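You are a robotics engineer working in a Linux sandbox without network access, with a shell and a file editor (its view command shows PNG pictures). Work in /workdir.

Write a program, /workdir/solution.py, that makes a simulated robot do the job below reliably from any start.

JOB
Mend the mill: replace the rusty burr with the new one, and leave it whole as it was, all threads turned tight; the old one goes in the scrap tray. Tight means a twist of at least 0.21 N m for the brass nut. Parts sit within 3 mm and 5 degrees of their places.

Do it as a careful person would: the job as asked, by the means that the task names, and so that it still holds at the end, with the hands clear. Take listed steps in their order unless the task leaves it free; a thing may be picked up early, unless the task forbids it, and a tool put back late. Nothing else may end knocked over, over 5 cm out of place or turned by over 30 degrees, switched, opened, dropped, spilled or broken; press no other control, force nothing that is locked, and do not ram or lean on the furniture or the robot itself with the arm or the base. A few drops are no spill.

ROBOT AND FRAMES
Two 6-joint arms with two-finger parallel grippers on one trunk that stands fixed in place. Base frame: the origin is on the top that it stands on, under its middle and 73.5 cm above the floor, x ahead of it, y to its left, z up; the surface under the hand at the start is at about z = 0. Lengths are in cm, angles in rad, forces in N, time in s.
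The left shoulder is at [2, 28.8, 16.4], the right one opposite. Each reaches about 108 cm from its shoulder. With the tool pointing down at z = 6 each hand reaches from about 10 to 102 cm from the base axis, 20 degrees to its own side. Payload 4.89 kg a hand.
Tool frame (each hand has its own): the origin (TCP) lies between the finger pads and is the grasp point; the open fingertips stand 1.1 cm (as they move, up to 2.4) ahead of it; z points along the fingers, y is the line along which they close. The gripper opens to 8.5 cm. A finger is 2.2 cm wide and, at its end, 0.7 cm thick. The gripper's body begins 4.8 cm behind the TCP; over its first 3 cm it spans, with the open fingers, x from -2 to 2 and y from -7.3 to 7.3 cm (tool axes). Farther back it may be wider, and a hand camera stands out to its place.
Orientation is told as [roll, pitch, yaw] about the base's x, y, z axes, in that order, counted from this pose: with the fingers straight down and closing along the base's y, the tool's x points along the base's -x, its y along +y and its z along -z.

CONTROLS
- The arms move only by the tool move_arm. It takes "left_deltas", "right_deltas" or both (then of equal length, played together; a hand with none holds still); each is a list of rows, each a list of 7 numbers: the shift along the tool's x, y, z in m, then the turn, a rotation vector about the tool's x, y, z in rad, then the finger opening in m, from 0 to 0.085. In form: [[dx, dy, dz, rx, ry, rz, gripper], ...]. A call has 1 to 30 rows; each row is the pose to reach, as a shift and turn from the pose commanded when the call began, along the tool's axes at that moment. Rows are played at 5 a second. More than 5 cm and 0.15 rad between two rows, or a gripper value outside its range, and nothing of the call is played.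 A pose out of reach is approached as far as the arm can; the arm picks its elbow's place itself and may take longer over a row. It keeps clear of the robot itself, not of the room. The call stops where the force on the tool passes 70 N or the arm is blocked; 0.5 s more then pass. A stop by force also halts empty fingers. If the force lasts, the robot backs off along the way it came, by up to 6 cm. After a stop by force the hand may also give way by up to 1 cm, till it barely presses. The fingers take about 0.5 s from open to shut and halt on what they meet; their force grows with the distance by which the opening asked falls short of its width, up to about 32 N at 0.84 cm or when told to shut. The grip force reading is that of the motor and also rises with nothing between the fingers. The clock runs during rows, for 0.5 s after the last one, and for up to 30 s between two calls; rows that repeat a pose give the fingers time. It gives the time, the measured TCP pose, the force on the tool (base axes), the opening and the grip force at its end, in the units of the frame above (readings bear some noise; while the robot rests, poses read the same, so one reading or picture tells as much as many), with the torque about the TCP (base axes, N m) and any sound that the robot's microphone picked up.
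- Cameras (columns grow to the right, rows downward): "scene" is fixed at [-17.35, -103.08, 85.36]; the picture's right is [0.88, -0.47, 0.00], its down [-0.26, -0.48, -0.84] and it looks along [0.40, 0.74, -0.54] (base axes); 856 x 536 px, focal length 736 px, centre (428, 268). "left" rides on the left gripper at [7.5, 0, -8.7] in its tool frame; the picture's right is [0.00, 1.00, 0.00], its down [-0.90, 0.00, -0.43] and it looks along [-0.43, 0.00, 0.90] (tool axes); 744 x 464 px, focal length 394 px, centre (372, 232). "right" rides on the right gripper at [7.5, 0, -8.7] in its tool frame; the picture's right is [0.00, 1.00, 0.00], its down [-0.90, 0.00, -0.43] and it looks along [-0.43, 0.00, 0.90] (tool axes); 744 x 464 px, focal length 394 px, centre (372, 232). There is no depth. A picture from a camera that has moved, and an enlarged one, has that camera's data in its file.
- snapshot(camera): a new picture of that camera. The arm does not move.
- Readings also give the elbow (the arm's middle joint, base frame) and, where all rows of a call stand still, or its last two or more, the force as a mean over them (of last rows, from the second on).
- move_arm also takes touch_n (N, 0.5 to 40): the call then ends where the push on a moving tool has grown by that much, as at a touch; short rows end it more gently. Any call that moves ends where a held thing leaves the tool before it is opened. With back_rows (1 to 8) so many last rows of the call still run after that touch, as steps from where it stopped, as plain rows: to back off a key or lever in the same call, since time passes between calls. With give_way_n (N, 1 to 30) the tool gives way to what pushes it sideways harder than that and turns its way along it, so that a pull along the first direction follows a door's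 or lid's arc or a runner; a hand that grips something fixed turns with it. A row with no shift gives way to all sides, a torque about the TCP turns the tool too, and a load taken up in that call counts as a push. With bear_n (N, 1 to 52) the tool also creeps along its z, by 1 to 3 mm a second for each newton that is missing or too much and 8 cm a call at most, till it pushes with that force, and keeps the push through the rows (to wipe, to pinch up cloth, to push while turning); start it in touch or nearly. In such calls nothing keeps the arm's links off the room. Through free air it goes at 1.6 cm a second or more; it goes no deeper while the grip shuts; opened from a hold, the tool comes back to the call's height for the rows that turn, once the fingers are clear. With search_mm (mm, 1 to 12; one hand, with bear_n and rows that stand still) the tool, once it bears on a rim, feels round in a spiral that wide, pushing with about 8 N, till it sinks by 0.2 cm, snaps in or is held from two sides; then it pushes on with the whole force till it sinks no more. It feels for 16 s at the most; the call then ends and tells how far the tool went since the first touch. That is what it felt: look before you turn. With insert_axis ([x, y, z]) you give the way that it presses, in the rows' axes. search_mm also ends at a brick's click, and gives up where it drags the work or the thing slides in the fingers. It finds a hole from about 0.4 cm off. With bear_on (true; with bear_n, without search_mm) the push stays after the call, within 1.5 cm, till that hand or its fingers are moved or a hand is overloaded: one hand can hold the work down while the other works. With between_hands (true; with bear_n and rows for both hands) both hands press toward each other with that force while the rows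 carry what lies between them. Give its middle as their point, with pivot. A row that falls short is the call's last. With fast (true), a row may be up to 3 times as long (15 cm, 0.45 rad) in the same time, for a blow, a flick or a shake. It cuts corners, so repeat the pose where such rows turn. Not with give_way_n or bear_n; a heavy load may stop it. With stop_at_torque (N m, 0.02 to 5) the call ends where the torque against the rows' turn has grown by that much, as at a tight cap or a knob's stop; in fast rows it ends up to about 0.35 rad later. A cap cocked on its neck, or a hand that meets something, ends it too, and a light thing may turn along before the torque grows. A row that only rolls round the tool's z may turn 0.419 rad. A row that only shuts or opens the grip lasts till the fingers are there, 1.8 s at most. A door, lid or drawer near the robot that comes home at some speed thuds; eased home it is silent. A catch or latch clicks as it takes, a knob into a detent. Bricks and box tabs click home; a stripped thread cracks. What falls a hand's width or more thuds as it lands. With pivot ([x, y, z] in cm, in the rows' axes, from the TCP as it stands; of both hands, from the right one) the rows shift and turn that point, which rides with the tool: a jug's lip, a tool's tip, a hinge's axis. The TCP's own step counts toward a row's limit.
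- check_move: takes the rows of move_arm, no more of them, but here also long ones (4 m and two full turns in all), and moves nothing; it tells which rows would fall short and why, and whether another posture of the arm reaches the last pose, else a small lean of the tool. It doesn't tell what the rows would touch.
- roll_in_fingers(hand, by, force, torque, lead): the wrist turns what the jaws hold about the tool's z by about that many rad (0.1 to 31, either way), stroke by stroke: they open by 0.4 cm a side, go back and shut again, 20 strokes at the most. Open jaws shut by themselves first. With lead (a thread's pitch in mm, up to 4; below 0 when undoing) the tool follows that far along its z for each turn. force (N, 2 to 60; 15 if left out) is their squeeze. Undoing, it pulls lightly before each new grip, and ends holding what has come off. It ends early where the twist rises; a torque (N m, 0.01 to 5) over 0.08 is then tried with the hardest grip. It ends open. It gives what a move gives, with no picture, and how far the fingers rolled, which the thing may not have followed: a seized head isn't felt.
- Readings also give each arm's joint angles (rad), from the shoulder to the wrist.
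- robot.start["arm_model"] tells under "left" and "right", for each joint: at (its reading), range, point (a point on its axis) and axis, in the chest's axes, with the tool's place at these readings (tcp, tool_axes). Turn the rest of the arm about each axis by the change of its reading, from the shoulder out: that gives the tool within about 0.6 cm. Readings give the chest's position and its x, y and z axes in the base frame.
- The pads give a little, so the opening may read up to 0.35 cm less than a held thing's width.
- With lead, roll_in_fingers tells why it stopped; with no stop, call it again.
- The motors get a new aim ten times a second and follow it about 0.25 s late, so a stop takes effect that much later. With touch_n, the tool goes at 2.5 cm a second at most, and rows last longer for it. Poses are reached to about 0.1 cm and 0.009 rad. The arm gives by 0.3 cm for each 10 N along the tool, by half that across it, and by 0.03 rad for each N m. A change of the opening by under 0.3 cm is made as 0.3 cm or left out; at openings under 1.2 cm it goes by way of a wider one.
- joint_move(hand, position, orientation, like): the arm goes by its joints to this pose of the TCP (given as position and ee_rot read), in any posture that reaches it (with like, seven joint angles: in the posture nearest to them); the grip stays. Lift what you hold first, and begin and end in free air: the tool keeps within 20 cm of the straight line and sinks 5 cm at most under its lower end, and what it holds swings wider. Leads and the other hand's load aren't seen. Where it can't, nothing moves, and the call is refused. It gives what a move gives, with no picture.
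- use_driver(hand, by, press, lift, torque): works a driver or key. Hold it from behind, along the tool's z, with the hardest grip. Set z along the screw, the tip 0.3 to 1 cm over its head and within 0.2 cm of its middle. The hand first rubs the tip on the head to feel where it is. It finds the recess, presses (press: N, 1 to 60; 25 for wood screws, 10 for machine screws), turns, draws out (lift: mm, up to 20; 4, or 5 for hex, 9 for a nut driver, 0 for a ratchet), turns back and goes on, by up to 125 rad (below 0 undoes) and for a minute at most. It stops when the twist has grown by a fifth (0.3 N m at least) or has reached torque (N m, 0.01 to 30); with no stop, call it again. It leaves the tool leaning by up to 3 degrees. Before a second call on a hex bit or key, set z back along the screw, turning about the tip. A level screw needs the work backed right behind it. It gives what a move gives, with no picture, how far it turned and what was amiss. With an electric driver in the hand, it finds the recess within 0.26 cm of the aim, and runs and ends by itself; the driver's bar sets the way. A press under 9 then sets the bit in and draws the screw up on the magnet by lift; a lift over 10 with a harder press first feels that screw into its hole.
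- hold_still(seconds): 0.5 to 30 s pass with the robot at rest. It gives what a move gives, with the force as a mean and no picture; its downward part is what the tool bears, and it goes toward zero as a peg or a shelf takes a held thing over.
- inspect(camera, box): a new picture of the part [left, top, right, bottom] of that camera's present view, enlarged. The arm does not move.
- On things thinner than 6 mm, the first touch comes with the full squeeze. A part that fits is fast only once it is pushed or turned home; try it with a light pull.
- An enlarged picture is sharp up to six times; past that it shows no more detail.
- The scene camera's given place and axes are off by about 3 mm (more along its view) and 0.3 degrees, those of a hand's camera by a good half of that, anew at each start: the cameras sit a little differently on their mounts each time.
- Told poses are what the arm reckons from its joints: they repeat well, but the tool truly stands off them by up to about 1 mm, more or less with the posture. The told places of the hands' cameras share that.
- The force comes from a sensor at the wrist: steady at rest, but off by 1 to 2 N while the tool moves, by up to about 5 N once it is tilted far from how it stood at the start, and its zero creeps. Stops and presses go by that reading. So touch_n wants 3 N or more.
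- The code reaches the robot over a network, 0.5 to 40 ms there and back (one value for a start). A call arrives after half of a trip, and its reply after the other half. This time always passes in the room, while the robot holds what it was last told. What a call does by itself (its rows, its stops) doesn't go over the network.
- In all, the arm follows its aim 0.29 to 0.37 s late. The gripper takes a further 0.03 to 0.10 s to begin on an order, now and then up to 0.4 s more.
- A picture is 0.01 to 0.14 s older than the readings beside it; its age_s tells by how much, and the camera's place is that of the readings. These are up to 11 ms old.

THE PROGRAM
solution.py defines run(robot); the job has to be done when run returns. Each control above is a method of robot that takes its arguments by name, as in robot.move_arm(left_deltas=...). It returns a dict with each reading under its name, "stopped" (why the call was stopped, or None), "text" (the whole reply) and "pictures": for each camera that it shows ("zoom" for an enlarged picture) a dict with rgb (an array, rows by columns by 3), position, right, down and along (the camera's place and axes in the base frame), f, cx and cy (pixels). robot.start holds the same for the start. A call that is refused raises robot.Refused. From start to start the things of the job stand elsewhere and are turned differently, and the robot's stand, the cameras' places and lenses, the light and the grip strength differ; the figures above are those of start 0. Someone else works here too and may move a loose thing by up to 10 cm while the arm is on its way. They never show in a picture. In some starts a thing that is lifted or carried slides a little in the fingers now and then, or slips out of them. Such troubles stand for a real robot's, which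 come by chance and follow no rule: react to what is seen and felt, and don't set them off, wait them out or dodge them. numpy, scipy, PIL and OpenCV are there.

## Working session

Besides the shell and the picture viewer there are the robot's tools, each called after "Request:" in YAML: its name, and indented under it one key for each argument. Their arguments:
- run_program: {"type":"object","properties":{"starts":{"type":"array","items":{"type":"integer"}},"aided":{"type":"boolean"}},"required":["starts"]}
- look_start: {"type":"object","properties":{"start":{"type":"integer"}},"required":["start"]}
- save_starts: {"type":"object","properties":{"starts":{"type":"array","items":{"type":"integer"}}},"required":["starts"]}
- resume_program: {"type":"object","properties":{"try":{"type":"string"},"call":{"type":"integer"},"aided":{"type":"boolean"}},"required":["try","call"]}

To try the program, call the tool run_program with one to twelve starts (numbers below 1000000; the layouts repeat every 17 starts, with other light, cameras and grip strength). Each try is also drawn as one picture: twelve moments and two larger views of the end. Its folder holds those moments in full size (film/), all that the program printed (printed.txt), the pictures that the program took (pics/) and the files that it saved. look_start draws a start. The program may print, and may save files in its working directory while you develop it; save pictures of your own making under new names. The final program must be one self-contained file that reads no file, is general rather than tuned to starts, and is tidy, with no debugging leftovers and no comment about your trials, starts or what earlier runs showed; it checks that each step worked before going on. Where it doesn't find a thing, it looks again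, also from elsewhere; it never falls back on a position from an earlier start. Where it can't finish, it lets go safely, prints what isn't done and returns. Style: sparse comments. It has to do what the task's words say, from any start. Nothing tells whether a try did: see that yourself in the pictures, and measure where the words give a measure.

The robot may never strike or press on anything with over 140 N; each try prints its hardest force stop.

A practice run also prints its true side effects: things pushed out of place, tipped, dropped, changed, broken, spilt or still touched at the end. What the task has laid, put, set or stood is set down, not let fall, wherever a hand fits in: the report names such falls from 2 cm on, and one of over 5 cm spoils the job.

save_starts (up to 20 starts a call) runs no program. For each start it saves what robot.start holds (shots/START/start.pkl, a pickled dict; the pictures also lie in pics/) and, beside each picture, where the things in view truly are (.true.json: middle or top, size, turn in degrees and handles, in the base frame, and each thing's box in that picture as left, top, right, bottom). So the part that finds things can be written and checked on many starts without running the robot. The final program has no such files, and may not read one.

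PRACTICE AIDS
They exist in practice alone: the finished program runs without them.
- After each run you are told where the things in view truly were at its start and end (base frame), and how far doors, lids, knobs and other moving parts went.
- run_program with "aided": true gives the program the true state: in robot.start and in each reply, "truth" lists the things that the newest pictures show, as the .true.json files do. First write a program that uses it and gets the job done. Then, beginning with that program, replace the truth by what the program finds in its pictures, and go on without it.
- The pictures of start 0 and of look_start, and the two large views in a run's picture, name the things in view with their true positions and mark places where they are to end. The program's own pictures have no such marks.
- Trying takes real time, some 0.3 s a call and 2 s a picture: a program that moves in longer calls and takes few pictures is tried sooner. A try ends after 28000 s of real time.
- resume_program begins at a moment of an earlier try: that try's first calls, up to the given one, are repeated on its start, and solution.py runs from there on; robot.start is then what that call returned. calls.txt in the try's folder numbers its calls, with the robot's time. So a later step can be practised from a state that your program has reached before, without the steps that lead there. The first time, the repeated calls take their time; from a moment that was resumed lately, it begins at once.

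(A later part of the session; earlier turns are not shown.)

```bash
cd /workdir; ls; ls runs | tail -5; wc -l src/*.py dev/*; cat src/a_vision.py
```

```text
__pycache__
dev
pics
runs
shots
solution.py
src
src_v020
start0
021_start21
021_start22
021_start23
021_start24
021_start3
     486 src/a_vision.py
     186 src/b_hand.py
     170 src/c_room.py
     626 src/d_job.py
      16 dev/P.pkl
      18 dev/P2.pkl
      66 dev/base.py
       3 dev/build.sh
      15 dev/draw.py
      27 dev/e1.py
      11 dev/e2.py
      30 dev/e3.py
      24 dev/e4.py
      16 dev/e5.py
       8 dev/e6.py
      11 dev/e7.py
      11 dev/g1.py
      41 dev/g2.py
      21 dev/g3.py
   17137 dev/geo.pkl
      69 dev/geo_fit.py
     135 dev/harness.py
       4 dev/log.sh
      12 dev/mont.py
       2 dev/pr.sh
      10 dev/s1.py
      13 dev/s2.py
      31 dev/t1.py
      24 dev/t2.py
      13 dev/t3.py
      10 dev/truth.py
      32 dev/x.py
      18 dev/x_common.py
   19296 total
"""Replace the mill's burr. Lengths are in cm, angles in rad, poses in the base frame.

The right hand does all the work. Every part is located by fitting its edge model to
pictures of the hand camera, both where it rests and while it is held.
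"""
import heapq
import itertools
from functools import cached_property, lru_cache

import cv2
import numpy as np
from scipy.ndimage import distance_transform_edt
from scipy.spatial.transform import Rotation

PI = np.pi
UP = np.array([0.0, 0.0, 1.0])


# ---------------------------------------------------------------- geometry

def wrap(angle, period=2 * PI):
    return (angle + period / 2) % period - period / 2


def unit(v):
    return v / np.maximum(np.linalg.norm(v, axis=-1, keepdims=True), 1e-9)


def turn(rotvec):
    return cv2.Rodrigues(np.asarray(rotvec, float))[0]


def heading(yaw):
    return np.stack([np.cos(yaw), np.sin(yaw), np.zeros_like(yaw)], -1)


def steps(half, step):
    count = int(np.ceil(half / step - 1e-6))
    return np.arange(-count, count + 1) * step


def grid(*axes):
    return np.stack(np.meshgrid(*axes, indexing="ij"), -1).reshape(-1, len(axes)).astype(float)


class Pose:
    def __init__(self, p=(0, 0, 0), R=np.eye(3)):
        self.p, self.R = np.array(p, float), np.array(R, float)

    def __matmul__(self, other):
        return Pose(self(other.p), self.R @ other.R)

    def __call__(self, points):
        return np.asarray(points) @ self.R.T + self.p

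    @property
    def inverse(self):
        return Pose(-self.R.T @ self.p, self.R.T)

    @property
    def yaw(self):
        return np.arctan2(self.R[1, 0] - self.R[0, 1], self.R[0, 0] + self.R[1, 1])

    @property
    def tilt(self):
        return np.arccos(np.clip(self.R[2, 2], -1, 1))

    def shifted(self, shift):
        return Pose(self.p + shift, self.R)

    def raised(self, height):
        return self.shifted(height * UP)

    def at_height(self, z):
        return self.raised(z - self.p[2])

    def backed(self, distance):
        return self.shifted(distance * self.R[:, 2])

    def spun(self, angle):
        return self @ upright(yaw=angle)

    def turned(self, rotvec, pivot):
        rotation = turn(rotvec)
        return Pose(pivot + rotation @ (self.p - pivot), rotation @ self.R)


def upright(p=(0, 0, 0), yaw=0.0, pitch=0.0):
    return Pose(p, turn(yaw * UP) @ turn([0, pitch, 0]))


def standing(direction):
    """The least turn that makes this direction point up."""
    return turn(unit(np.cross(direction, UP) + [0, 1e-6, 0]) * np.arccos(np.clip(direction[2], -1, 1)))


def directions(tilt, count):
    return np.sin(tilt) * heading(np.arange(count) * 2 * PI / count) + np.cos(tilt) * UP


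def apart(a, b):
    return np.linalg.norm((a - b)[..., :2], axis=-1)


# ---------------------------------------------------------------- part models
# An edge point holds its place, its tangent and the normals of the two faces beside it;
# it shows where just one of these faces the camera. Creases are made to show always.

TOP, CREASE, BOTTOM = 1, 0, -1


def edge(points, tangents, kind):
    tangents = unit(tangents)
    cap = np.tile(UP * (kind or 1), (len(points), 1))
    return np.hstack([points, tangents, cap, np.cross(tangents, UP) if kind else -cap])


def ring(radius, z, count, kind=CREASE, x=0.0):
    out = heading(np.arange(count) * 2 * PI / count)
    return edge(radius * out + [x, 0, z], np.cross(UP, out), kind)


def line(start, end, count, kind=CREASE):
    span = np.subtract(end, start)
    return edge(start + np.linspace(0.12, 0.88, count)[:, None] * span, np.tile(span, (count, 1)), kind)


def square(half, z, count, kind=CREASE):
    corners = [(half, half, z), (-half, half, z), (-half, -half, z), (half, -half, z)]
    return np.vstack([line(corners[i - 1], corners[i], count, kind) for i in range(4)])


def flutes(radius, depth, number, z):
    a = np.arange(number * 6) * 2 * PI / (number * 6)
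    r, out = (radius + depth * np.cos(number * a))[:, None], heading(a)
    return edge(r * out + z * UP, r * np.cross(UP, out) - (depth * number * np.sin(number * a))[:, None] * out, CREASE)


def wall(r0, r1, z0, z1, count, x=0.0):
    """The outline of a cone or cylinder, from whichever side it is seen."""
    a, t = grid(np.arange(60) * PI / 30, np.linspace(0.1, 0.9, count)).T
    along = (r1 - r0) * heading(a) + (z1 - z0) * UP
    faces = [(z1 - z0) * heading(a + side * PI / 60) + (r0 - r1) * UP for side in (-1, 1)]
    return np.hstack([r0 * heading(a) + [x, 0, z0] + t[:, None] * along, unit(along), *faces])


class Solid:
    """A box or, with radii (outer and inner, at foot and top), the ring that fills that box."""

    def __init__(self, low, high, radii=None):
        self.low, self.high, self.radii = np.minimum(low, high), np.maximum(low, high), radii

    def holds(self, points, skin):
        if self.radii is None:
            return np.ones(points.shape[:-1], bool)
        t = (points[..., 2] - self.low[2]) / (self.high[2] - self.low[2])
        r = np.linalg.norm(points[..., :2] - (self.low + self.high)[:2] / 2, axis=-1)
        out0, out1, in0, in1 = self.radii
        return (r < out0 + t * (out1 - out0) - skin) & (r > in0 + t * (in1 - in0) + (skin if in0 else -1))

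    def touches(self, points):
        return self.holds(points[((points > self.low) & (points < self.high)).all(1)], 0).any()

    def hides(self, points, eye, skin=0.05):
        ray = eye - points + 1e-9
        a, b = (self.low + skin - points) / ray, (self.high - skin - points) / ray
        enter, leave = np.maximum(np.minimum(a, b).max(1), 0), np.minimum(np.maximum(a, b).min(1), 1)
        hit = enter < leave
        if self.radii is not None and hit.any():
            t = np.linspace(enter[hit], leave[hit], 12, axis=1)[..., None]
            hit[hit] = self.holds(points[hit, None] + t * ray[hit, None], skin).any(1)
        return hit

    def samples(self, step=0.7):
        points = grid(*[np.linspace(a, b, int((b - a) / step) + 2) for a, b in zip(self.low, self.high)])
        return points[self.holds(points, -0.3 * step)]


def block(half, z0, z1):
    return Solid((-half, -half, z0), (half, half, z1))


def lathe(r0, r1, z0, z1, bore=(0, 0), x=0.0):
    r = max(r0, r1)
    return Solid((x - r, -r, z0), (x + r, r, z1), (r0, r1, *bore))


class Shape:
    """Round edges do not depend on the part's yaw; keyed ones repeat with its period.

    The patch is where its colour is read. Rests are the directions in it that can point up
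    while it lies on the table: upright, on its side, upside down.
    """

    def __init__(self, round_edges, keyed_edges, period, solids, patch, rests=()):
        self.edges = np.vstack(round_edges + keyed_edges)
        self.keyed = np.arange(len(self.edges)) >= sum(map(len, round_edges))
        self.round = bool(round_edges)
        self.period, self.solids, self.patch = period, solids, np.vstack(patch)[:, :3]
        self.rests = [np.reshape(rest, (-1, 3)) for rest in (UP, *rests)]
        self.bulk, self.fine = (np.vstack([solid.samples(step) for solid in solids]) for step in (0.7, 0.28))
        self.radius = np.linalg.norm(self.bulk[:, :2], axis=1).max()
        self.middle = (self.bulk.min(0) + self.bulk.max(0)) / 2
        self.extent = np.linalg.norm(self.bulk - self.middle, axis=1).max()


PLATE_Z, SHOULDER_Z, STUD_Z = 8.5, 18.4, 20.7
EAR_X = (-4.7, 4.7)

BASE = Shape(
    [],
    [ring(0.3, STUD_Z, 16), ring(0.59, SHOULDER_Z, 20, TOP), square(6.56, 8.46, 14, TOP), square(6.58, 7.8, 14, BOTTOM)]
    + [ring(0.18, 9.95, 8, x=x) for x in EAR_X],
    PI / 2,
    [block(8.15, 0, 1.4), block(6, 1.4, 7.8), block(6.56, 7.8, 8.46), lathe(0.6, 0.6, PLATE_Z, SHOULDER_Z),
     lathe(0.4, 0.4, SHOULDER_Z, STUD_Z - 0.15)] + [lathe(0.2, 0.2, PLATE_Z, 9.85, x=x) for x in EAR_X],
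    [square(6.0, PLATE_Z, 8)])
BURR = Shape(
    [ring(0.68, 9.8, 28), ring(1.5, 8.45, 36), ring(1.5, 3.0, 36), ring(2.95, 0.03, 40), ring(0.68, 0, 16),
     wall(1.5, 1.5, 3.0, 8.45, 10), wall(2.95, 1.6, 0, 3.0, 5)],
    [square(0.97, 9.78, 8)],
    PI / 2,
    [lathe(2.9, 1.5, 0, 3.0), lathe(1.5, 1.5, 3.0, 8.45), block(0.97, 8.45, 9.78)],
    [ring(1.52, z, 12) for z in (4, 5.5, 7)] + [ring(0.85, 9.82, 12)],
    [directions(1.74, 24)])
HOPPER = Shape(
    [ring(5.6, 7.4, 56), ring(5.18, 7.4, 56), ring(5.18, 5.85, 48), ring(5.6, 5.8, 48, BOTTOM), ring(2.1, 3.0, 28),
     ring(3.78, 0, 36, BOTTOM), ring(3.3, 0, 36), wall(3.78, 3.6, 0, 2.9, 5), wall(2.5, 5.6, 3.0, 5.85, 6)],
    [e for x in EAR_X for e in (ring(1.02, 0.84, 24, TOP, x), ring(1.02, 0, 24, BOTTOM, x), ring(0.45, 0.84, 14, x=x))],
    PI,
    [lathe(5.6, 5.6, 5.8, 7.4, (5.18, 5.18)), lathe(2.5, 5.6, 3.0, 5.85, (2.1, 5.18)),
     lathe(3.78, 3.6, 0, 2.9, (3.3, 2.3))] + [lathe(1.02, 1.02, 0, 0.84, (0.42, 0.42), x) for x in EAR_X],
    [ring(5.39, 7.42, 32), ring(5.0, 5.2, 16)],
    [directions(1.27, 24), -UP])
CRANK = Shape(
    [],
    [square(1.68, 1.37, 8, TOP), square(1.68, 0.03, 8, BOTTOM), square(1.09, 1.39, 6), square(1.09, 0, 6),
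     wall(1.38, 1.38, 2.5, 3.8, 3, 9.8), ring(1.35, 3.95, 24, TOP, 9.8)]
    + [line(*[(x, side * 0.78, z) for x in (5.2 + 3.4 * side, 5.2 - 3.4 * side)], 16, kind)
       for side in (-1, 1) for z, kind in ((0.8, TOP), (0.1, BOTTOM))],
    2 * PI,
    [Solid((-1.68, side * 1.09, 0), (1.68, side * 1.68, 1.38)) for side in (-1, 1)]
    + [Solid((side * 1.09, -1.68, 0), (side * 1.68, 1.68, 1.38)) for side in (-1, 1)]
    + [Solid((1.6, -0.78, 0.1), (10.6, 0.78, 0.8)), lathe(0.6, 1.38, 0.8, 2.4, x=9.8), lathe(1.38, 1.35, 2.4, 4.0, x=9.8)],
    [line((2, 0, z), (8, 0, z), 12) for z in (0.08, 0.82)] + [square(1.4, z, 3) for z in (-0.02, 1.4)],
    [[(0.03, side, 0) for side in (-1, 1)], (0.24, 0, -0.97)])
SPACER = Shape(
    [ring(1.405, 0.9, 56), ring(0.51, 0.9, 24), ring(1.405, 0, 36, BOTTOM), ring(0.51, 0, 24), wall(1.405, 1.405, 0, 0.9, 3)],
    [], 0,
    [lathe(1.4, 1.4, 0, 0.9, (0.45, 0.45))],
    [ring(0.95, z, 16) for z in (-0.02, 0.92)],
    [directions(PI / 2, 24)])
NUT = Shape(
    [ring(1.5, 1.7, 32), ring(0.49, 1.7, 16), ring(1.5, 0, 20, BOTTOM), ring(0.49, 0, 16), wall(1.53, 1.53, 0, 1.7, 4)],
    [flutes(1.495, 0.065, 16, 1.7)], PI / 8,
    [lathe(1.44, 1.44, 0, 1.7, (0.45, 0.45))],
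    [ring(1.0, z, 16) for z in (-0.02, 1.72)] + [ring(1.5, 0.85, 12)],
    [directions(PI / 2, 24)])
TRAY = Shape(
    [], [square(6.0, 2.8, 10, TOP), square(5.8, 0, 10, BOTTOM), square(5.74, 2.8, 10, BOTTOM)], PI / 2,
    [Solid((-6, side * 5.7, 0), (6, side * 6, 2.8)) for side in (-1, 1)]
    + [Solid((side * 5.7, -6, 0), (side * 6, 6, 2.8)) for side in (-1, 1)] + [block(5.8, 0, 0.4)],
    [square(4.2, 0.42, 5)])

# Hue in degrees and saturation, each from and to.
GREEN, COPPER, BRASS = (90, 200, 0.12, 1), (10, 42, 0.35, 1), (33, 65, 0.4, 1)
RED, RUST, STEEL = (-25, 15, 0.35, 1), (-25, 35, 0.25, 1), (-60, 300, 0, 0.27)


class Body:
    """Its pose is None while it is not known; last_seen is then the pose that it had."""

    def __init__(self, name, shape, colour, pose=None):
        self.name, self.shape, self.colour, self.pose = name, shape, colour, pose
        self.last_seen = None

    @property
    def middle(self):
        return self.pose(self.shape.middle)

    @property
    def top(self):
        return self.pose(self.shape.bulk)[:, 2].max()

    def lose(self):
        self.pose, self.last_seen = None, self.pose or self.last_seen


# ---------------------------------------------------------------- seeing
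# The hand frame is the tool frame turned over, so that its z is up while the fingers point down.

TOOL_AXES = np.diag([-1.0, 1.0, -1.0])
CAMERA_PITCH = 0.4449
CAMERA = Pose((-7.51, 0, 8.73), turn([0, -CAMERA_PITCH, 0]) @ [[0, 1, 0], [1, 0, 0], [0, 0, -1]])
FOCAL, WIDTH, HEIGHT = 394.3, 744, 464


def finger_reach(opening):
    return np.sqrt(5.715 ** 2 - (opening / 2 - 0.6) ** 2) - 3.33


def finger_solids(opening):
    tip, y = -finger_reach(opening), opening / 2
    boxes = [((-1.2, y, tip - 0.1), (1.2, y + 0.9, tip + 3.9)), ((-1.0, y + 0.7, tip + 0.3), (1.0, y + 2.3, tip + 4)),
             ((-1.7, y, tip + 3.5), (1.7, y + 3.3, 4.2)), ((-1.7, y, 4.2), (1.7, 7.5, 7))]
    return [Solid(np.multiply(a, (1, side, 1)), np.multiply(b, (1, side, 1))) for a, b in boxes for side in (-1, 1)]


class View:
    """A picture with the hand's pose. The mount's error is an array shared by all views."""

    def __init__(self, picture, hand, opening, mount_error):
        self.rgb = np.asarray(picture["rgb"], np.float32)
        self.f, self.centre = picture["f"], np.array([picture["cx"], picture["cy"]]) - 0.5
        self.hand, self.mount_error = hand, mount_error
        self.fingers = finger_solids(opening)
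        self.slopes = self.gradients(self.rgb)
        self.noise = max(0.6, float(np.median(np.linalg.norm(self.slopes[0][::4, ::4], axis=2))))
        self.fields = {}

    @staticmethod
    def gradients(image):
        smooth = cv2.GaussianBlur(image, (0, 0), 0.8)
        return [cv2.Sobel(smooth, cv2.CV_32F, dx, 1 - dx, scale=1 / 8) for dx in (1, 0)]

    def camera(self, extra=0.0):
        error = self.mount_error + extra
        return self.hand @ Pose(CAMERA.p + error[:3], turn(error[3:]) @ CAMERA.R)

    def project(self, points, extra=0.0):
        seen = self.camera(extra).inverse(points)
        return self.centre + self.f * seen[..., :2] / np.maximum(seen[..., 2:], 0.1)

    def scale(self, point):
        return self.f / max(self.camera().inverse(point)[2], 1.0)

    def shows(self, points, occluders):
        eye, pixels = self.camera().p, self.project(points)
        clear = ((pixels > 3) & (pixels < np.array(self.rgb.shape[1::-1]) - 4)).all(1)
        for solids, pose in [(self.fingers, self.hand), *occluders]:
            local, local_eye = pose.inverse(points), pose.inverse(eye)
            for solid in solids:
                if clear.any():
                    clear[clear] = ~solid.hides(local[clear], local_eye)
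        return clear

    def outline(self, shape, pose, others, rough=False):
        """The shape's visible edge points, in its own frame, and their normals in the picture."""
        edges = shape.edges[~shape.keyed] if rough else shape.edges
        sight = pose.inverse(self.camera().p) - edges[:, :3]
        edges = edges[(sight * edges[:, 6:9]).sum(1) * (sight * edges[:, 9:]).sum(1) <= 0]
        edges = edges[self.shows(pose(edges[:, :3]), [(shape.solids, pose), *others])]
        along = unit(self.project(pose(edges[:, :3] + 0.01 * edges[:, 3:6])) - self.project(pose(edges[:, :3])))
        return edges[:, :3], along[:, ::-1] * (-1, 1)

    @staticmethod
    def sample(image, pixels):
        pixels = pixels.astype(np.float32)
        return cv2.remap(image, pixels[..., 0], pixels[..., 1], cv2.INTER_LINEAR)

    def edge_offsets(self, pixels, normals, reach):
        """How far along each normal the likeliest edge lies; nan where there is none."""
        offsets = steps(reach + 1, 1.0)
        across = pixels[:, None] + normals[:, None] * offsets[:, None]
        sideways = normals[:, None, ::-1] * (-1, 1)
        slope = sum(self.sample(self.slopes[axis], across + shift * sideways) * normals[:, axis, None, None]
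                    for axis in (0, 1) for shift in (-1.5, 0, 1.5))
        strength = np.linalg.norm(slope, axis=2) / 3
        before, here, after = strength[:, :-2], strength[:, 1:-1], strength[:, 2:]
        peaks = (here >= before) & (here > after) & (here > 2.5 * self.noise)
        merit = peaks * np.sqrt(here) * np.exp(-1.2 * (offsets[1:-1] / reach) ** 2)
        best = np.arange(len(pixels)), merit.argmax(1)
        fraction = 0.5 * (before - after)[best] / np.minimum((before + after - 2 * here)[best], -1e-6)
        return np.where(merit[best] > 0, offsets[1:-1][best[1]] + fraction, np.nan)

    def edge_match(self, pixels, normals, tolerance):
        """Near 1 where an edge with that normal lies within so many pixels, near 0 in clutter."""
        level = max(0, round(2 * np.log2(tolerance / 2)))
        shrink = 2 ** (-level / 2)
        if level not in self.fields:
            gx, gy = self.gradients(cv2.resize(self.rgb, None, fx=shrink, fy=shrink, interpolation=cv2.INTER_AREA))
            xx, yy, xy = (gx * gx).sum(2), (gy * gy).sum(2), (gx * gy).sum(2)
            field = np.dstack([xx - yy, 2 * xy]) / (xx + yy + 25)[..., None]
            self.fields[level] = cv2.GaussianBlur(field, (0, 0), 0.8)
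        doubled = np.c_[normals[:, 0] ** 2 - normals[:, 1] ** 2, 2 * normals[:, 0] * normals[:, 1]]
        return (self.sample(self.fields[level], (pixels + 0.5) * shrink - 0.5) * doubled).sum(2)

    @cached_property
    def bare(self):
        """The wide, grey patches without edges."""
        steepness = np.linalg.norm(np.dstack(self.slopes), axis=2)
        smooth = cv2.erode(np.uint8(steepness < max(5.0, 4 * self.noise)), np.ones((3, 3)))
        _, labels = cv2.connectedComponents(smooth, connectivity=4)
        bare = np.zeros(labels.shape, np.float32)
        for label in np.flatnonzero(np.bincount(labels.ravel())[1:] > 0.03 * labels.size) + 1:
            colour = self.rgb[labels == label].mean(0)
            bare[labels == label] = colour.min() > max(60, 0.72 * colour.max())
        return bare

    def shows_bare_top(self, points, occluders=()):
        return self.shows(points, occluders) & (self.sample(self.bare, self.project(points)[None])[0] > 0.5)


def occluders(bodies):
    return [(body.shape.solids, body.pose) for body in bodies]


def search(views, shape, poses, shifts, step, others=(), rough=False):
    """For each pose, the best of its shifts; as (score, pose), the best first."""
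    found, others = [], occluders(others)
    for pose in poses:
        total, count = np.zeros(len(shifts)), 20
        for view in views:
            points, normals = view.outline(shape, pose, others, rough)
            if len(points):
                pixels = view.project(pose(points) + shifts[:, None])
                total += view.edge_match(pixels, normals, step * view.scale(pose(shape.middle))).sum(1)
                count += len(points)
        found.append((total.max() / count, pose.shifted(shifts[total.argmax()])))
    return sorted(found, key=lambda item: -item[0])


def colour_share(views, body, pose, others=()):
    """The share of the body's visible surface that has its colour."""
    points, hiding = pose(body.shape.patch), [(body.shape.solids, pose), *occluders(others)]
    colours = [view.sample(view.rgb, view.project(points)[None])[0][view.shows(points, hiding)] for view in views]
    colours = np.vstack(colours)
    if len(colours) < 4:
        return 1.0
    hue, saturation, _ = cv2.cvtColor(colours[None] / 255, cv2.COLOR_RGB2HSV)[0].T
    hue, (low, high, dull, vivid) = (hue + 60) % 360 - 60, body.colour
    return np.mean((hue >= low) & (hue <= high) & (saturation >= dull) & (saturation <= vivid))


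# How far a fit may stray from its first guess: shifts along, and turns about, the base axes.
RESTING = (0.5, 0.5, 0.004, 0.0002, 0.0002, 0.1)
SEATED = (0.3, 0.3, 0.1, 0.02, 0.02, 0.1)
FREE = (0.5, 0.5, 0.5, 0.1, 0.1, 0.1)


def fit(views, items, others=(), reaches=(0.15, 0.08, 0.05, 0.04), calibrate=False):
    """Fits (shape, pose, spread) items to the pictures' edges, and the camera's mount if asked.

    Returns (share of the edge points that were matched, pose) for each item.
    """
    spread = np.concatenate([item[2] for item in items] + [[0.2] * 3 + [0.003] * 3] * calibrate)
    x, others = np.zeros(len(spread)), occluders(others)

    def placed(x, i):
        shape, pose, _ = items[i]
        return pose.turned(x[6 * i + 3:6 * i + 6], pose(shape.middle)).shifted(x[6 * i:6 * i + 3])

    def misses(x, match):
        view, i, points, targets, normals, noise = match
        return ((view.project(placed(x, i)(points), x[-6:] * calibrate) - targets) * normals).sum(1) / noise

    for reach in reaches:
        matches, visible = [], np.full(len(items), 10.0)
        for view, i in itertools.product(views, range(len(items))):
            shape, pose = items[i][0], placed(x, i)
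            hiding = others + [(items[j][0].solids, placed(x, j)) for j in range(len(items)) if j != i]
            points, normals = view.outline(shape, pose, hiding)
            if len(points):
                scale, pixels = view.scale(pose(shape.middle)), view.project(pose(points), x[-6:] * calibrate)
                offsets = view.edge_offsets(pixels, normals, max(2.5, reach * scale))
                ok = ~np.isnan(offsets)
                targets = (pixels + normals * offsets[:, None])[ok]
                matches.append((view, i, points[ok], targets, normals[ok], np.hypot(0.6, 0.015 * scale)))
                visible[i] += len(points)
        for _ in range(4):
            normal, right = np.diag(spread ** -2.0), -x / spread ** 2
            for match in matches:
                miss, slopes = misses(x, match), np.zeros((len(match[2]), len(x)))
                for k in [*range(6 * match[1], 6 * match[1] + 6), *range(6 * len(items), len(x))]:
                    slopes[:, k] = (misses(x + 1e-4 * np.eye(len(x))[k], match) - miss) / 1e-4
                weighted = slopes.T * 0.3 / (1 + (miss * 0.04 / reach) ** 2)
                normal, right = normal + weighted @ slopes, right - weighted @ miss
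            x = x + np.linalg.solve(normal, right)
    matched = np.zeros(len(items))
    for match in matches:
        matched[match[1]] += np.sum(np.abs(misses(x, match)) < 2)
    if calibrate:
        views[0].mount_error += x[-6:]
    return [(matched[i] / visible[i], placed(x, i)) for i in range(len(items))]
```

```bash
cd /workdir; cat src/b_hand.py src/c_room.py
```

```text
# ---------------------------------------------------------------- the arm

class Unfinished(Exception):
    """The job cannot go on."""


class Mishap(Exception):
    """A step failed and may be tried again."""


OPEN = 8.5
ARM_BASE, WRIST_OFFSET, WRIST_RANGE = np.array([6.0, -42.0]), 13.3, 2.8


def from_state(state):
    return Pose(state[:3], Rotation.from_euler("xyz", state[3:]).as_matrix())


def arm_yaw(point):
    x, y = point[:2] - ARM_BASE
    return np.arctan2(y, x) - np.arcsin(min(1.0, WRIST_OFFSET / np.hypot(x, y)))


def to_state(pose):
    """Position, roll, pitch and the yaw that lies within the wrist's turn."""
    roll, pitch, yaw = Rotation.from_matrix(pose.R).as_euler("xyz")
    return np.r_[pose.p, roll, pitch, arm_yaw(pose.p) + wrap(yaw - arm_yaw(pose.p))]


def wrist_turn(pose):
    return abs(to_state(pose)[5] - arm_yaw(pose.p))


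def between(start, goal, pace, turn_pace=0.13):
    change = goal - start
    angle = np.linalg.norm(change[3:5]) + abs(change[5])
    count = max(1, int(np.ceil(max(np.linalg.norm(change[:3]) / pace, angle / turn_pace))))
    return np.linspace(start, goal, count + 1)[1:]


def as_rows(start, states, opening):
    rows, previous = [], np.zeros(3)
    for state in states:
        move = from_state(start).inverse @ from_state(state)
        rotvec = Rotation.from_matrix(move.R).as_rotvec()
        previous = min(rotvec, rotvec - 2 * PI * unit(rotvec), key=lambda v: np.linalg.norm(v - previous))
        rows.append(np.r_[TOOL_AXES @ move.p / 100, TOOL_AXES @ previous, opening / 100].tolist())
    return rows


class Hand:
    """The right hand. Rows count from the pose last commanded, which is kept in `aim`."""

    def __init__(self, robot):
        self.robot, self.reading = robot, dict(robot.start)
        self.mount_error, self.bias = np.zeros(6), np.zeros(6)
        self.opening = min(self.width, OPEN)
        self.take_in(robot.start["pictures"]["right"])
        self.aim = self.state

    def call(self, control, **arguments):
        reply = getattr(self.robot, control)(**arguments)
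        self.reading.update(reply)
        return reply

    @property
    def state(self):
        state = np.r_[self.reading["right_position"], self.reading["right_ee_rot"]] + self.bias
        joints = self.reading["right_joint angles"]
        state[5] = joints[0] - joints[-1] + wrap(state[5] - joints[0] + joints[-1])
        return state

    @property
    def pose(self):
        return from_state(self.state)

    @property
    def width(self):
        return self.reading["right_gripper_width"]

    @property
    def force(self):
        return np.array(self.reading["right_contact_force"])

    def take_in(self, picture):
        axes = np.transpose([picture["right"], picture["down"], picture["along"]])
        pose = Pose(picture["position"], Rotation.from_matrix(axes).as_matrix()) @ CAMERA.inverse
        difference = to_state(pose) - self.state
        self.bias += np.r_[difference[:3], wrap(difference[3:])]
        return View(picture, pose, self.width, self.mount_error)

    def look(self, points=None):
        """A picture, enlarged round the points if any are given."""
        if points is not None:
            seen = (self.pose @ CAMERA).inverse(points)
            size = np.array([WIDTH, HEIGHT])
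            pixels = size / 2 + FOCAL * seen[:, :2] / np.maximum(seen[:, 2:], 1)
            share = max(((np.ptp(pixels, axis=0) + 30) / size).max(), 1 / 4)
            if share < 0.8:
                corner = np.clip((pixels.min(0) + pixels.max(0) - share * size) / 2, 0, (1 - share) * size)
                box = np.r_[corner, corner + share * size].round().astype(int).tolist()
                return self.take_in(self.call("inspect", camera="right", box=box)["pictures"]["zoom"])
        return self.take_in(self.call("snapshot", camera="right")["pictures"]["right"])

    def play(self, states, rest=0, **options):
        """Plays the states as rows. Returns why that ended early, or None."""
        for first in range(0, len(states), 24):
            part = list(states[first:first + 24])
            part += part[-1:] * rest * (first + 24 >= len(states))
            reply = self.call("move_arm", right_deltas=as_rows(self.aim, part, self.opening), **options)
            ended = reply["stopped"] or ("out of reach" if "out of reach" in reply["text"] else None)
            way = part[-1] - self.aim
            if not ended:
                self.aim = part[-1]
            elif "touch_n" in options and "on the row" in reply["text"] and way[:3].any():
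                self.aim = self.aim + way * ((self.state - self.aim)[:3] @ way[:3]) / (way[:3] @ way[:3])
            else:
                self.aim = self.state
            if ended:
                return ended

    def go(self, *poses, pace=3.0, rest=1):
        """Through free air by straight legs. The aim is then drawn toward where the hand came to stand."""
        states = [self.aim]
        for pose in poses:
            if len(poses) == 1 or np.abs(to_state(pose) - states[-1]).max() > 0.02:
                states += list(between(states[-1], to_state(pose), pace))
        ended = self.play(states[1:], rest)
        if ended:
            raise Mishap(ended)
        self.aim += 0.4 * (self.state - self.aim)

    def align(self, pose, tolerance=0.05):
        """Goes there, and corrects until the hand stands that close sideways."""
        self.go(pose, pace=2.0)
        for _ in range(5):
            miss = to_state(pose) - self.state
            if np.linalg.norm(miss[:2]) < tolerance:
                return
            self.go(from_state(self.aim + 0.8 * miss))

    def feel(self, shift, push=4.0, pace=0.3):
        """A slow, straight move. Returns whether a touch ended it."""
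        ended = self.play(between(self.aim, self.aim + np.r_[shift, 0, 0, 0], pace), touch_n=push)
        if ended and ("left the tool" in ended or "out of reach" in ended):
            raise Mishap(ended)
        return bool(ended)

    def descend(self, z, push=4.0):
        return self.feel((z - self.aim[2]) * UP, push)

    def spin(self, yaw, pace=0.4, **options):
        """Rolls about the tool's own axis to that yaw. Returns whether it was stopped."""
        by = yaw - self.aim[5]
        angles = np.linspace(0, by, int(np.ceil(abs(by) / pace)) + 1)[1:]
        rows = [[0, 0, 0, 0, 0, -angle, self.opening / 100] for angle in angles.tolist()]
        stopped = self.call("move_arm", right_deltas=rows, **options)["stopped"]
        self.aim = to_state(from_state(self.aim).spun(self.state[5] - self.aim[5] if stopped else by))
        return bool(stopped)

    def twist(self):
        """The torque about the vertical, as a mean of several readings."""
        return np.mean([self.call("hold_still", seconds=0.5)["right_torque"][2] for _ in range(4)])

    def grip(self, opening):
        self.opening = min(opening, OPEN)
        self.play([self.aim], rest=2)

    def reaches(self, *poses):
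        states = [self.aim]
        for pose in poses:
            states += list(between(states[-1], to_state(pose), 20.0, 1.0))
        try:
            return "fall short" not in self.robot.check_move(right_deltas=as_rows(self.aim, states[1:], self.opening))["text"]
        except self.robot.Refused:
            return False


def park_left(robot):
    start = np.r_[robot.start["left_position"], robot.start["left_ee_rot"]]
    states = between(start, np.array([45, 63, 52, 0, 0, 0.5]), 4.0)
    for first in range(0, len(states), 30):
        robot.move_arm(left_deltas=as_rows(start, states[first:first + 30], OPEN))
        start = states[first:first + 30][-1]


# ---------------------------------------------------------------- free space

@lru_cache(maxsize=None)
def hand_bulk(opening, step=1.5):
    body = [Solid((-2, -7.3, 4.8), (2, 7.3, 5)), lathe(4.4, 4.4, 6.5, 7), lathe(3.2, 3.2, 6.5, 12, x=-8),
            lathe(4.4, 4.4, 12, 12.5)]
    fingers = finger_solids(opening)
    return np.vstack([solid.samples(step) for solid in fingers[:4]]
                     + [solid.samples(step + 0.5) for solid in fingers[4:] + body])


def wrist_bulk(hand):
    centre = hand.backed(18.5).p
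    forward, left = heading(arm_yaw(centre) + np.array([0, PI / 2]))
    joint = centre - 10 * unit(np.cross(left, hand.R[:, 2]))
    links = np.array([centre, joint, joint - 6.5 * left, joint - WRIST_OFFSET * left,
                      joint - WRIST_OFFSET * left - 8 * forward + 1.5 * UP])
    return (links[:, None] + 4.5 * directions(PI / 2, 6) - 5 * np.sin(hand.tilt) * UP).reshape(-1, 3)


def collides(points, bodies):
    for body in bodies:
        local = body.pose.inverse(points[np.linalg.norm(points - body.middle, axis=1) < body.shape.extent + 0.3])
        if len(local) and any(solid.touches(local) for solid in body.shape.solids):
            return True
    return points[:, 2].min() < -0.05


class Relief:
    """The heights of the bodies on the table, on a grid."""

    LOW, HIGH = np.array([-5, -60, 0]), np.array([80, 50, 60])

    def __init__(self, step):
        self.step, self.size = step, ((self.HIGH - self.LOW) / step).astype(int)
        self.ground = self.heights = np.zeros(self.size[:2])

    def index(self, points):
        cells = np.clip(np.round((points - self.LOW) / self.step).astype(int), 0, self.size - 1)
        return tuple(np.moveaxis(cells, -1, 0))

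    def furnish(self, bodies):
        self.heights = self.ground.copy()
        for body in bodies:
            points = body.pose(body.shape.fine)
            np.maximum.at(self.heights, self.index(points)[:2], points[:, 2])

    def landing(self, points):
        """By how much each set of points has to rise to rest on the relief."""
        return (self.heights[self.index(points)[:2]] - points[..., 2]).max(-1)


class Room(Relief):
    """Where the table is bare, and how far any point is from what stands on it."""

    CLUTTER_HEIGHT, TRUNK_X, TRUNK_HEIGHT = 28, 9, 12

    def __init__(self, views, bodies):
        super().__init__(1)
        cells = grid(np.arange(self.size[0]), np.arange(self.size[1]), [0]) + self.LOW
        seen, bare = np.zeros((2, len(cells)), bool)
        for view in views:
            seen |= view.shows(cells, occluders(bodies))
            bare |= view.shows_bare_top(cells, occluders(bodies))
        clutter = cv2.morphologyEx(np.uint8(seen & ~bare).reshape(self.size[:2]), cv2.MORPH_OPEN, np.ones((5, 5)))
        self.ground = np.where(clutter, self.CLUTTER_HEIGHT, -1.0)
        trunk = self.ground[:self.TRUNK_X - self.LOW[0]]
        trunk[:] = trunk.clip(self.TRUNK_HEIGHT)
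        self.bare, self.distance = bare.reshape(self.size[:2]), None
        self.furnish(bodies)

    def furnish(self, bodies):
        super().furnish(bodies)
        self.distance = distance_transform_edt(np.arange(self.size[2]) > self.heights[..., None] + 0.5)

    def clearance(self, hand, bulk):
        return self.distance[self.index(np.vstack([hand(bulk), wrist_bulk(hand)]))].min()

    def clear_height(self, hand, bulk, margin):
        """The least height, from the hand's own upward, at which it keeps that margin."""
        x, y, z = self.index(np.vstack([hand(bulk), wrist_bulk(hand)]))
        rises = np.arange(max(1, 47 - hand.p[2]), dtype=int)
        clear = self.distance[x, y, np.minimum(z + rises[:, None], self.size[2] - 1)].min(1) >= margin
        return hand.p[2] + max(rises[clear].min(initial=rises[-1]), margin - 1.5 - hand(bulk)[:, 2].min())

    def bare_margins(self, points):
        return distance_transform_edt(self.bare)[self.index(points)[:2]].min(-1)

    def avoid(self, points):
        self.bare[self.index(points)[:2]] = False


# ---------------------------------------------------------------- finding

def match(views, body, guesses, reach, step, others, spread=RESTING):
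    """Searches round the guesses and fits the best. Returns how well it fits, and the pose."""
    shifts = grid(steps(reach, step), steps(reach, step), [0])
    pose = search(views, body.shape, guesses, shifts, step, others)[0][1]
    reaches = sorted({2 * step, step, min(step, 0.05), 0.04}, reverse=True)
    (share, pose), = fit(views, [(body.shape, pose, spread)], others, reaches)
    return share * (colour_share(views, body, pose, others) > 0.4), pose


def spins(shape, pose, step):
    return [pose.spun(a) for a in np.arange(0, shape.period or 0.01, min(2 * step / shape.radius, 0.2))]


def attitudes(shape, ups, step):
    """The turns of the shape, about a step apart at its ends, in which one of these directions points up."""
    found = []
    for up in ups:
        span = 2 * PI * np.hypot(*up[:2]) if shape.round else shape.period if up[2] == 1 else 2 * PI
        count = max(1, int(np.ceil(span / min(3 * step / shape.extent, 0.5))))
        whole = 2 * PI if shape.round else span
        found += [turn(k * whole / count * UP) @ standing(up) for k in range(count)]
    return found


def resting_ups(shape):
    return np.vstack([rest[:1] if shape.round else rest for rest in shape.rests])


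def leaning_ups(shape):
    tilts = np.linspace(0, PI, 10)
    return np.vstack([directions(tilt, 1 if shape.round else 1 + int(15 * np.sin(tilt))) for tilt in tilts])


def busy_tiles(views):
    """The middles of the 8 cm squares of the table that are in view and not all bare."""
    cells = grid(steps(4, 0.8), steps(4, 0.8), [0])
    return [tile for tile in grid(np.arange(12, 66, 8), np.arange(-48, 41, 8), [0])
            if any(view.shows(tile[None], []) for view in views)
            and not np.any([view.shows_bare_top(tile + cells) for view in views], axis=0).all()]


def scan(views, body, ups, centres, others, reach=4.0):
    """Tries the body at rest on the table or on the others, round each centre; as (score, pose), the best first."""
    shape, found = body.shape, []
    step = 0.4 if shape.extent < 8 else 0.7
    relief = Relief(step)
    relief.furnish(others)
    shifts = grid(steps(reach, step), steps(reach, step), [0])
    probes = shape.bulk[::1 + len(shape.bulk) // 250]
    for rotation, centre in itertools.product(attitudes(shape, ups, step), centres):
        pose = Pose((centre - rotation @ shape.middle) * (1, 1, 0), rotation)
        rises = relief.landing(pose(probes) + shifts[:, None])
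        level = np.median(rises)
        found += search(views, shape, [pose.raised(level)], shifts + (rises - level)[:, None] * UP, step, others,
                        rough=shape.round)
    return sorted(found, key=lambda item: -item[0])


def distinct(views, body, found, others, count):
    """The best few that lie apart and show the body's colour."""
    kept = []
    for score, pose in found[:60]:
        if (score > 0.2 and len(kept) < count and colour_share(views, body, pose, others) > 0.3
                and all(apart(pose(body.shape.middle), other(body.shape.middle)) > 3 for other in kept)):
            kept.append(pose)
    return kept


def refine(views, body, pose, others):
    """Climbs to the pose that fits best, in any attitude. Returns how well it fits, and the pose."""
    shape, nudges = body.shape, np.vstack([np.zeros(3), np.eye(3), -np.eye(3)])
    for step in (0.4, 0.4, 0.4, 0.2, 0.2, 0.2, 0.1, 0.1):
        poses = [pose.turned(nudge * min(2 * step / shape.extent, 0.25), pose(shape.middle)) for nudge in nudges]
        pose = search(views, shape, poses, grid(*[steps(3 * step, step)] * 3), step, others, rough=shape.round)[0][1]
    return match(views, body, spins(shape, pose, 0.05) if shape.round else [pose], 0.1, 0.1, others, FREE)
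```

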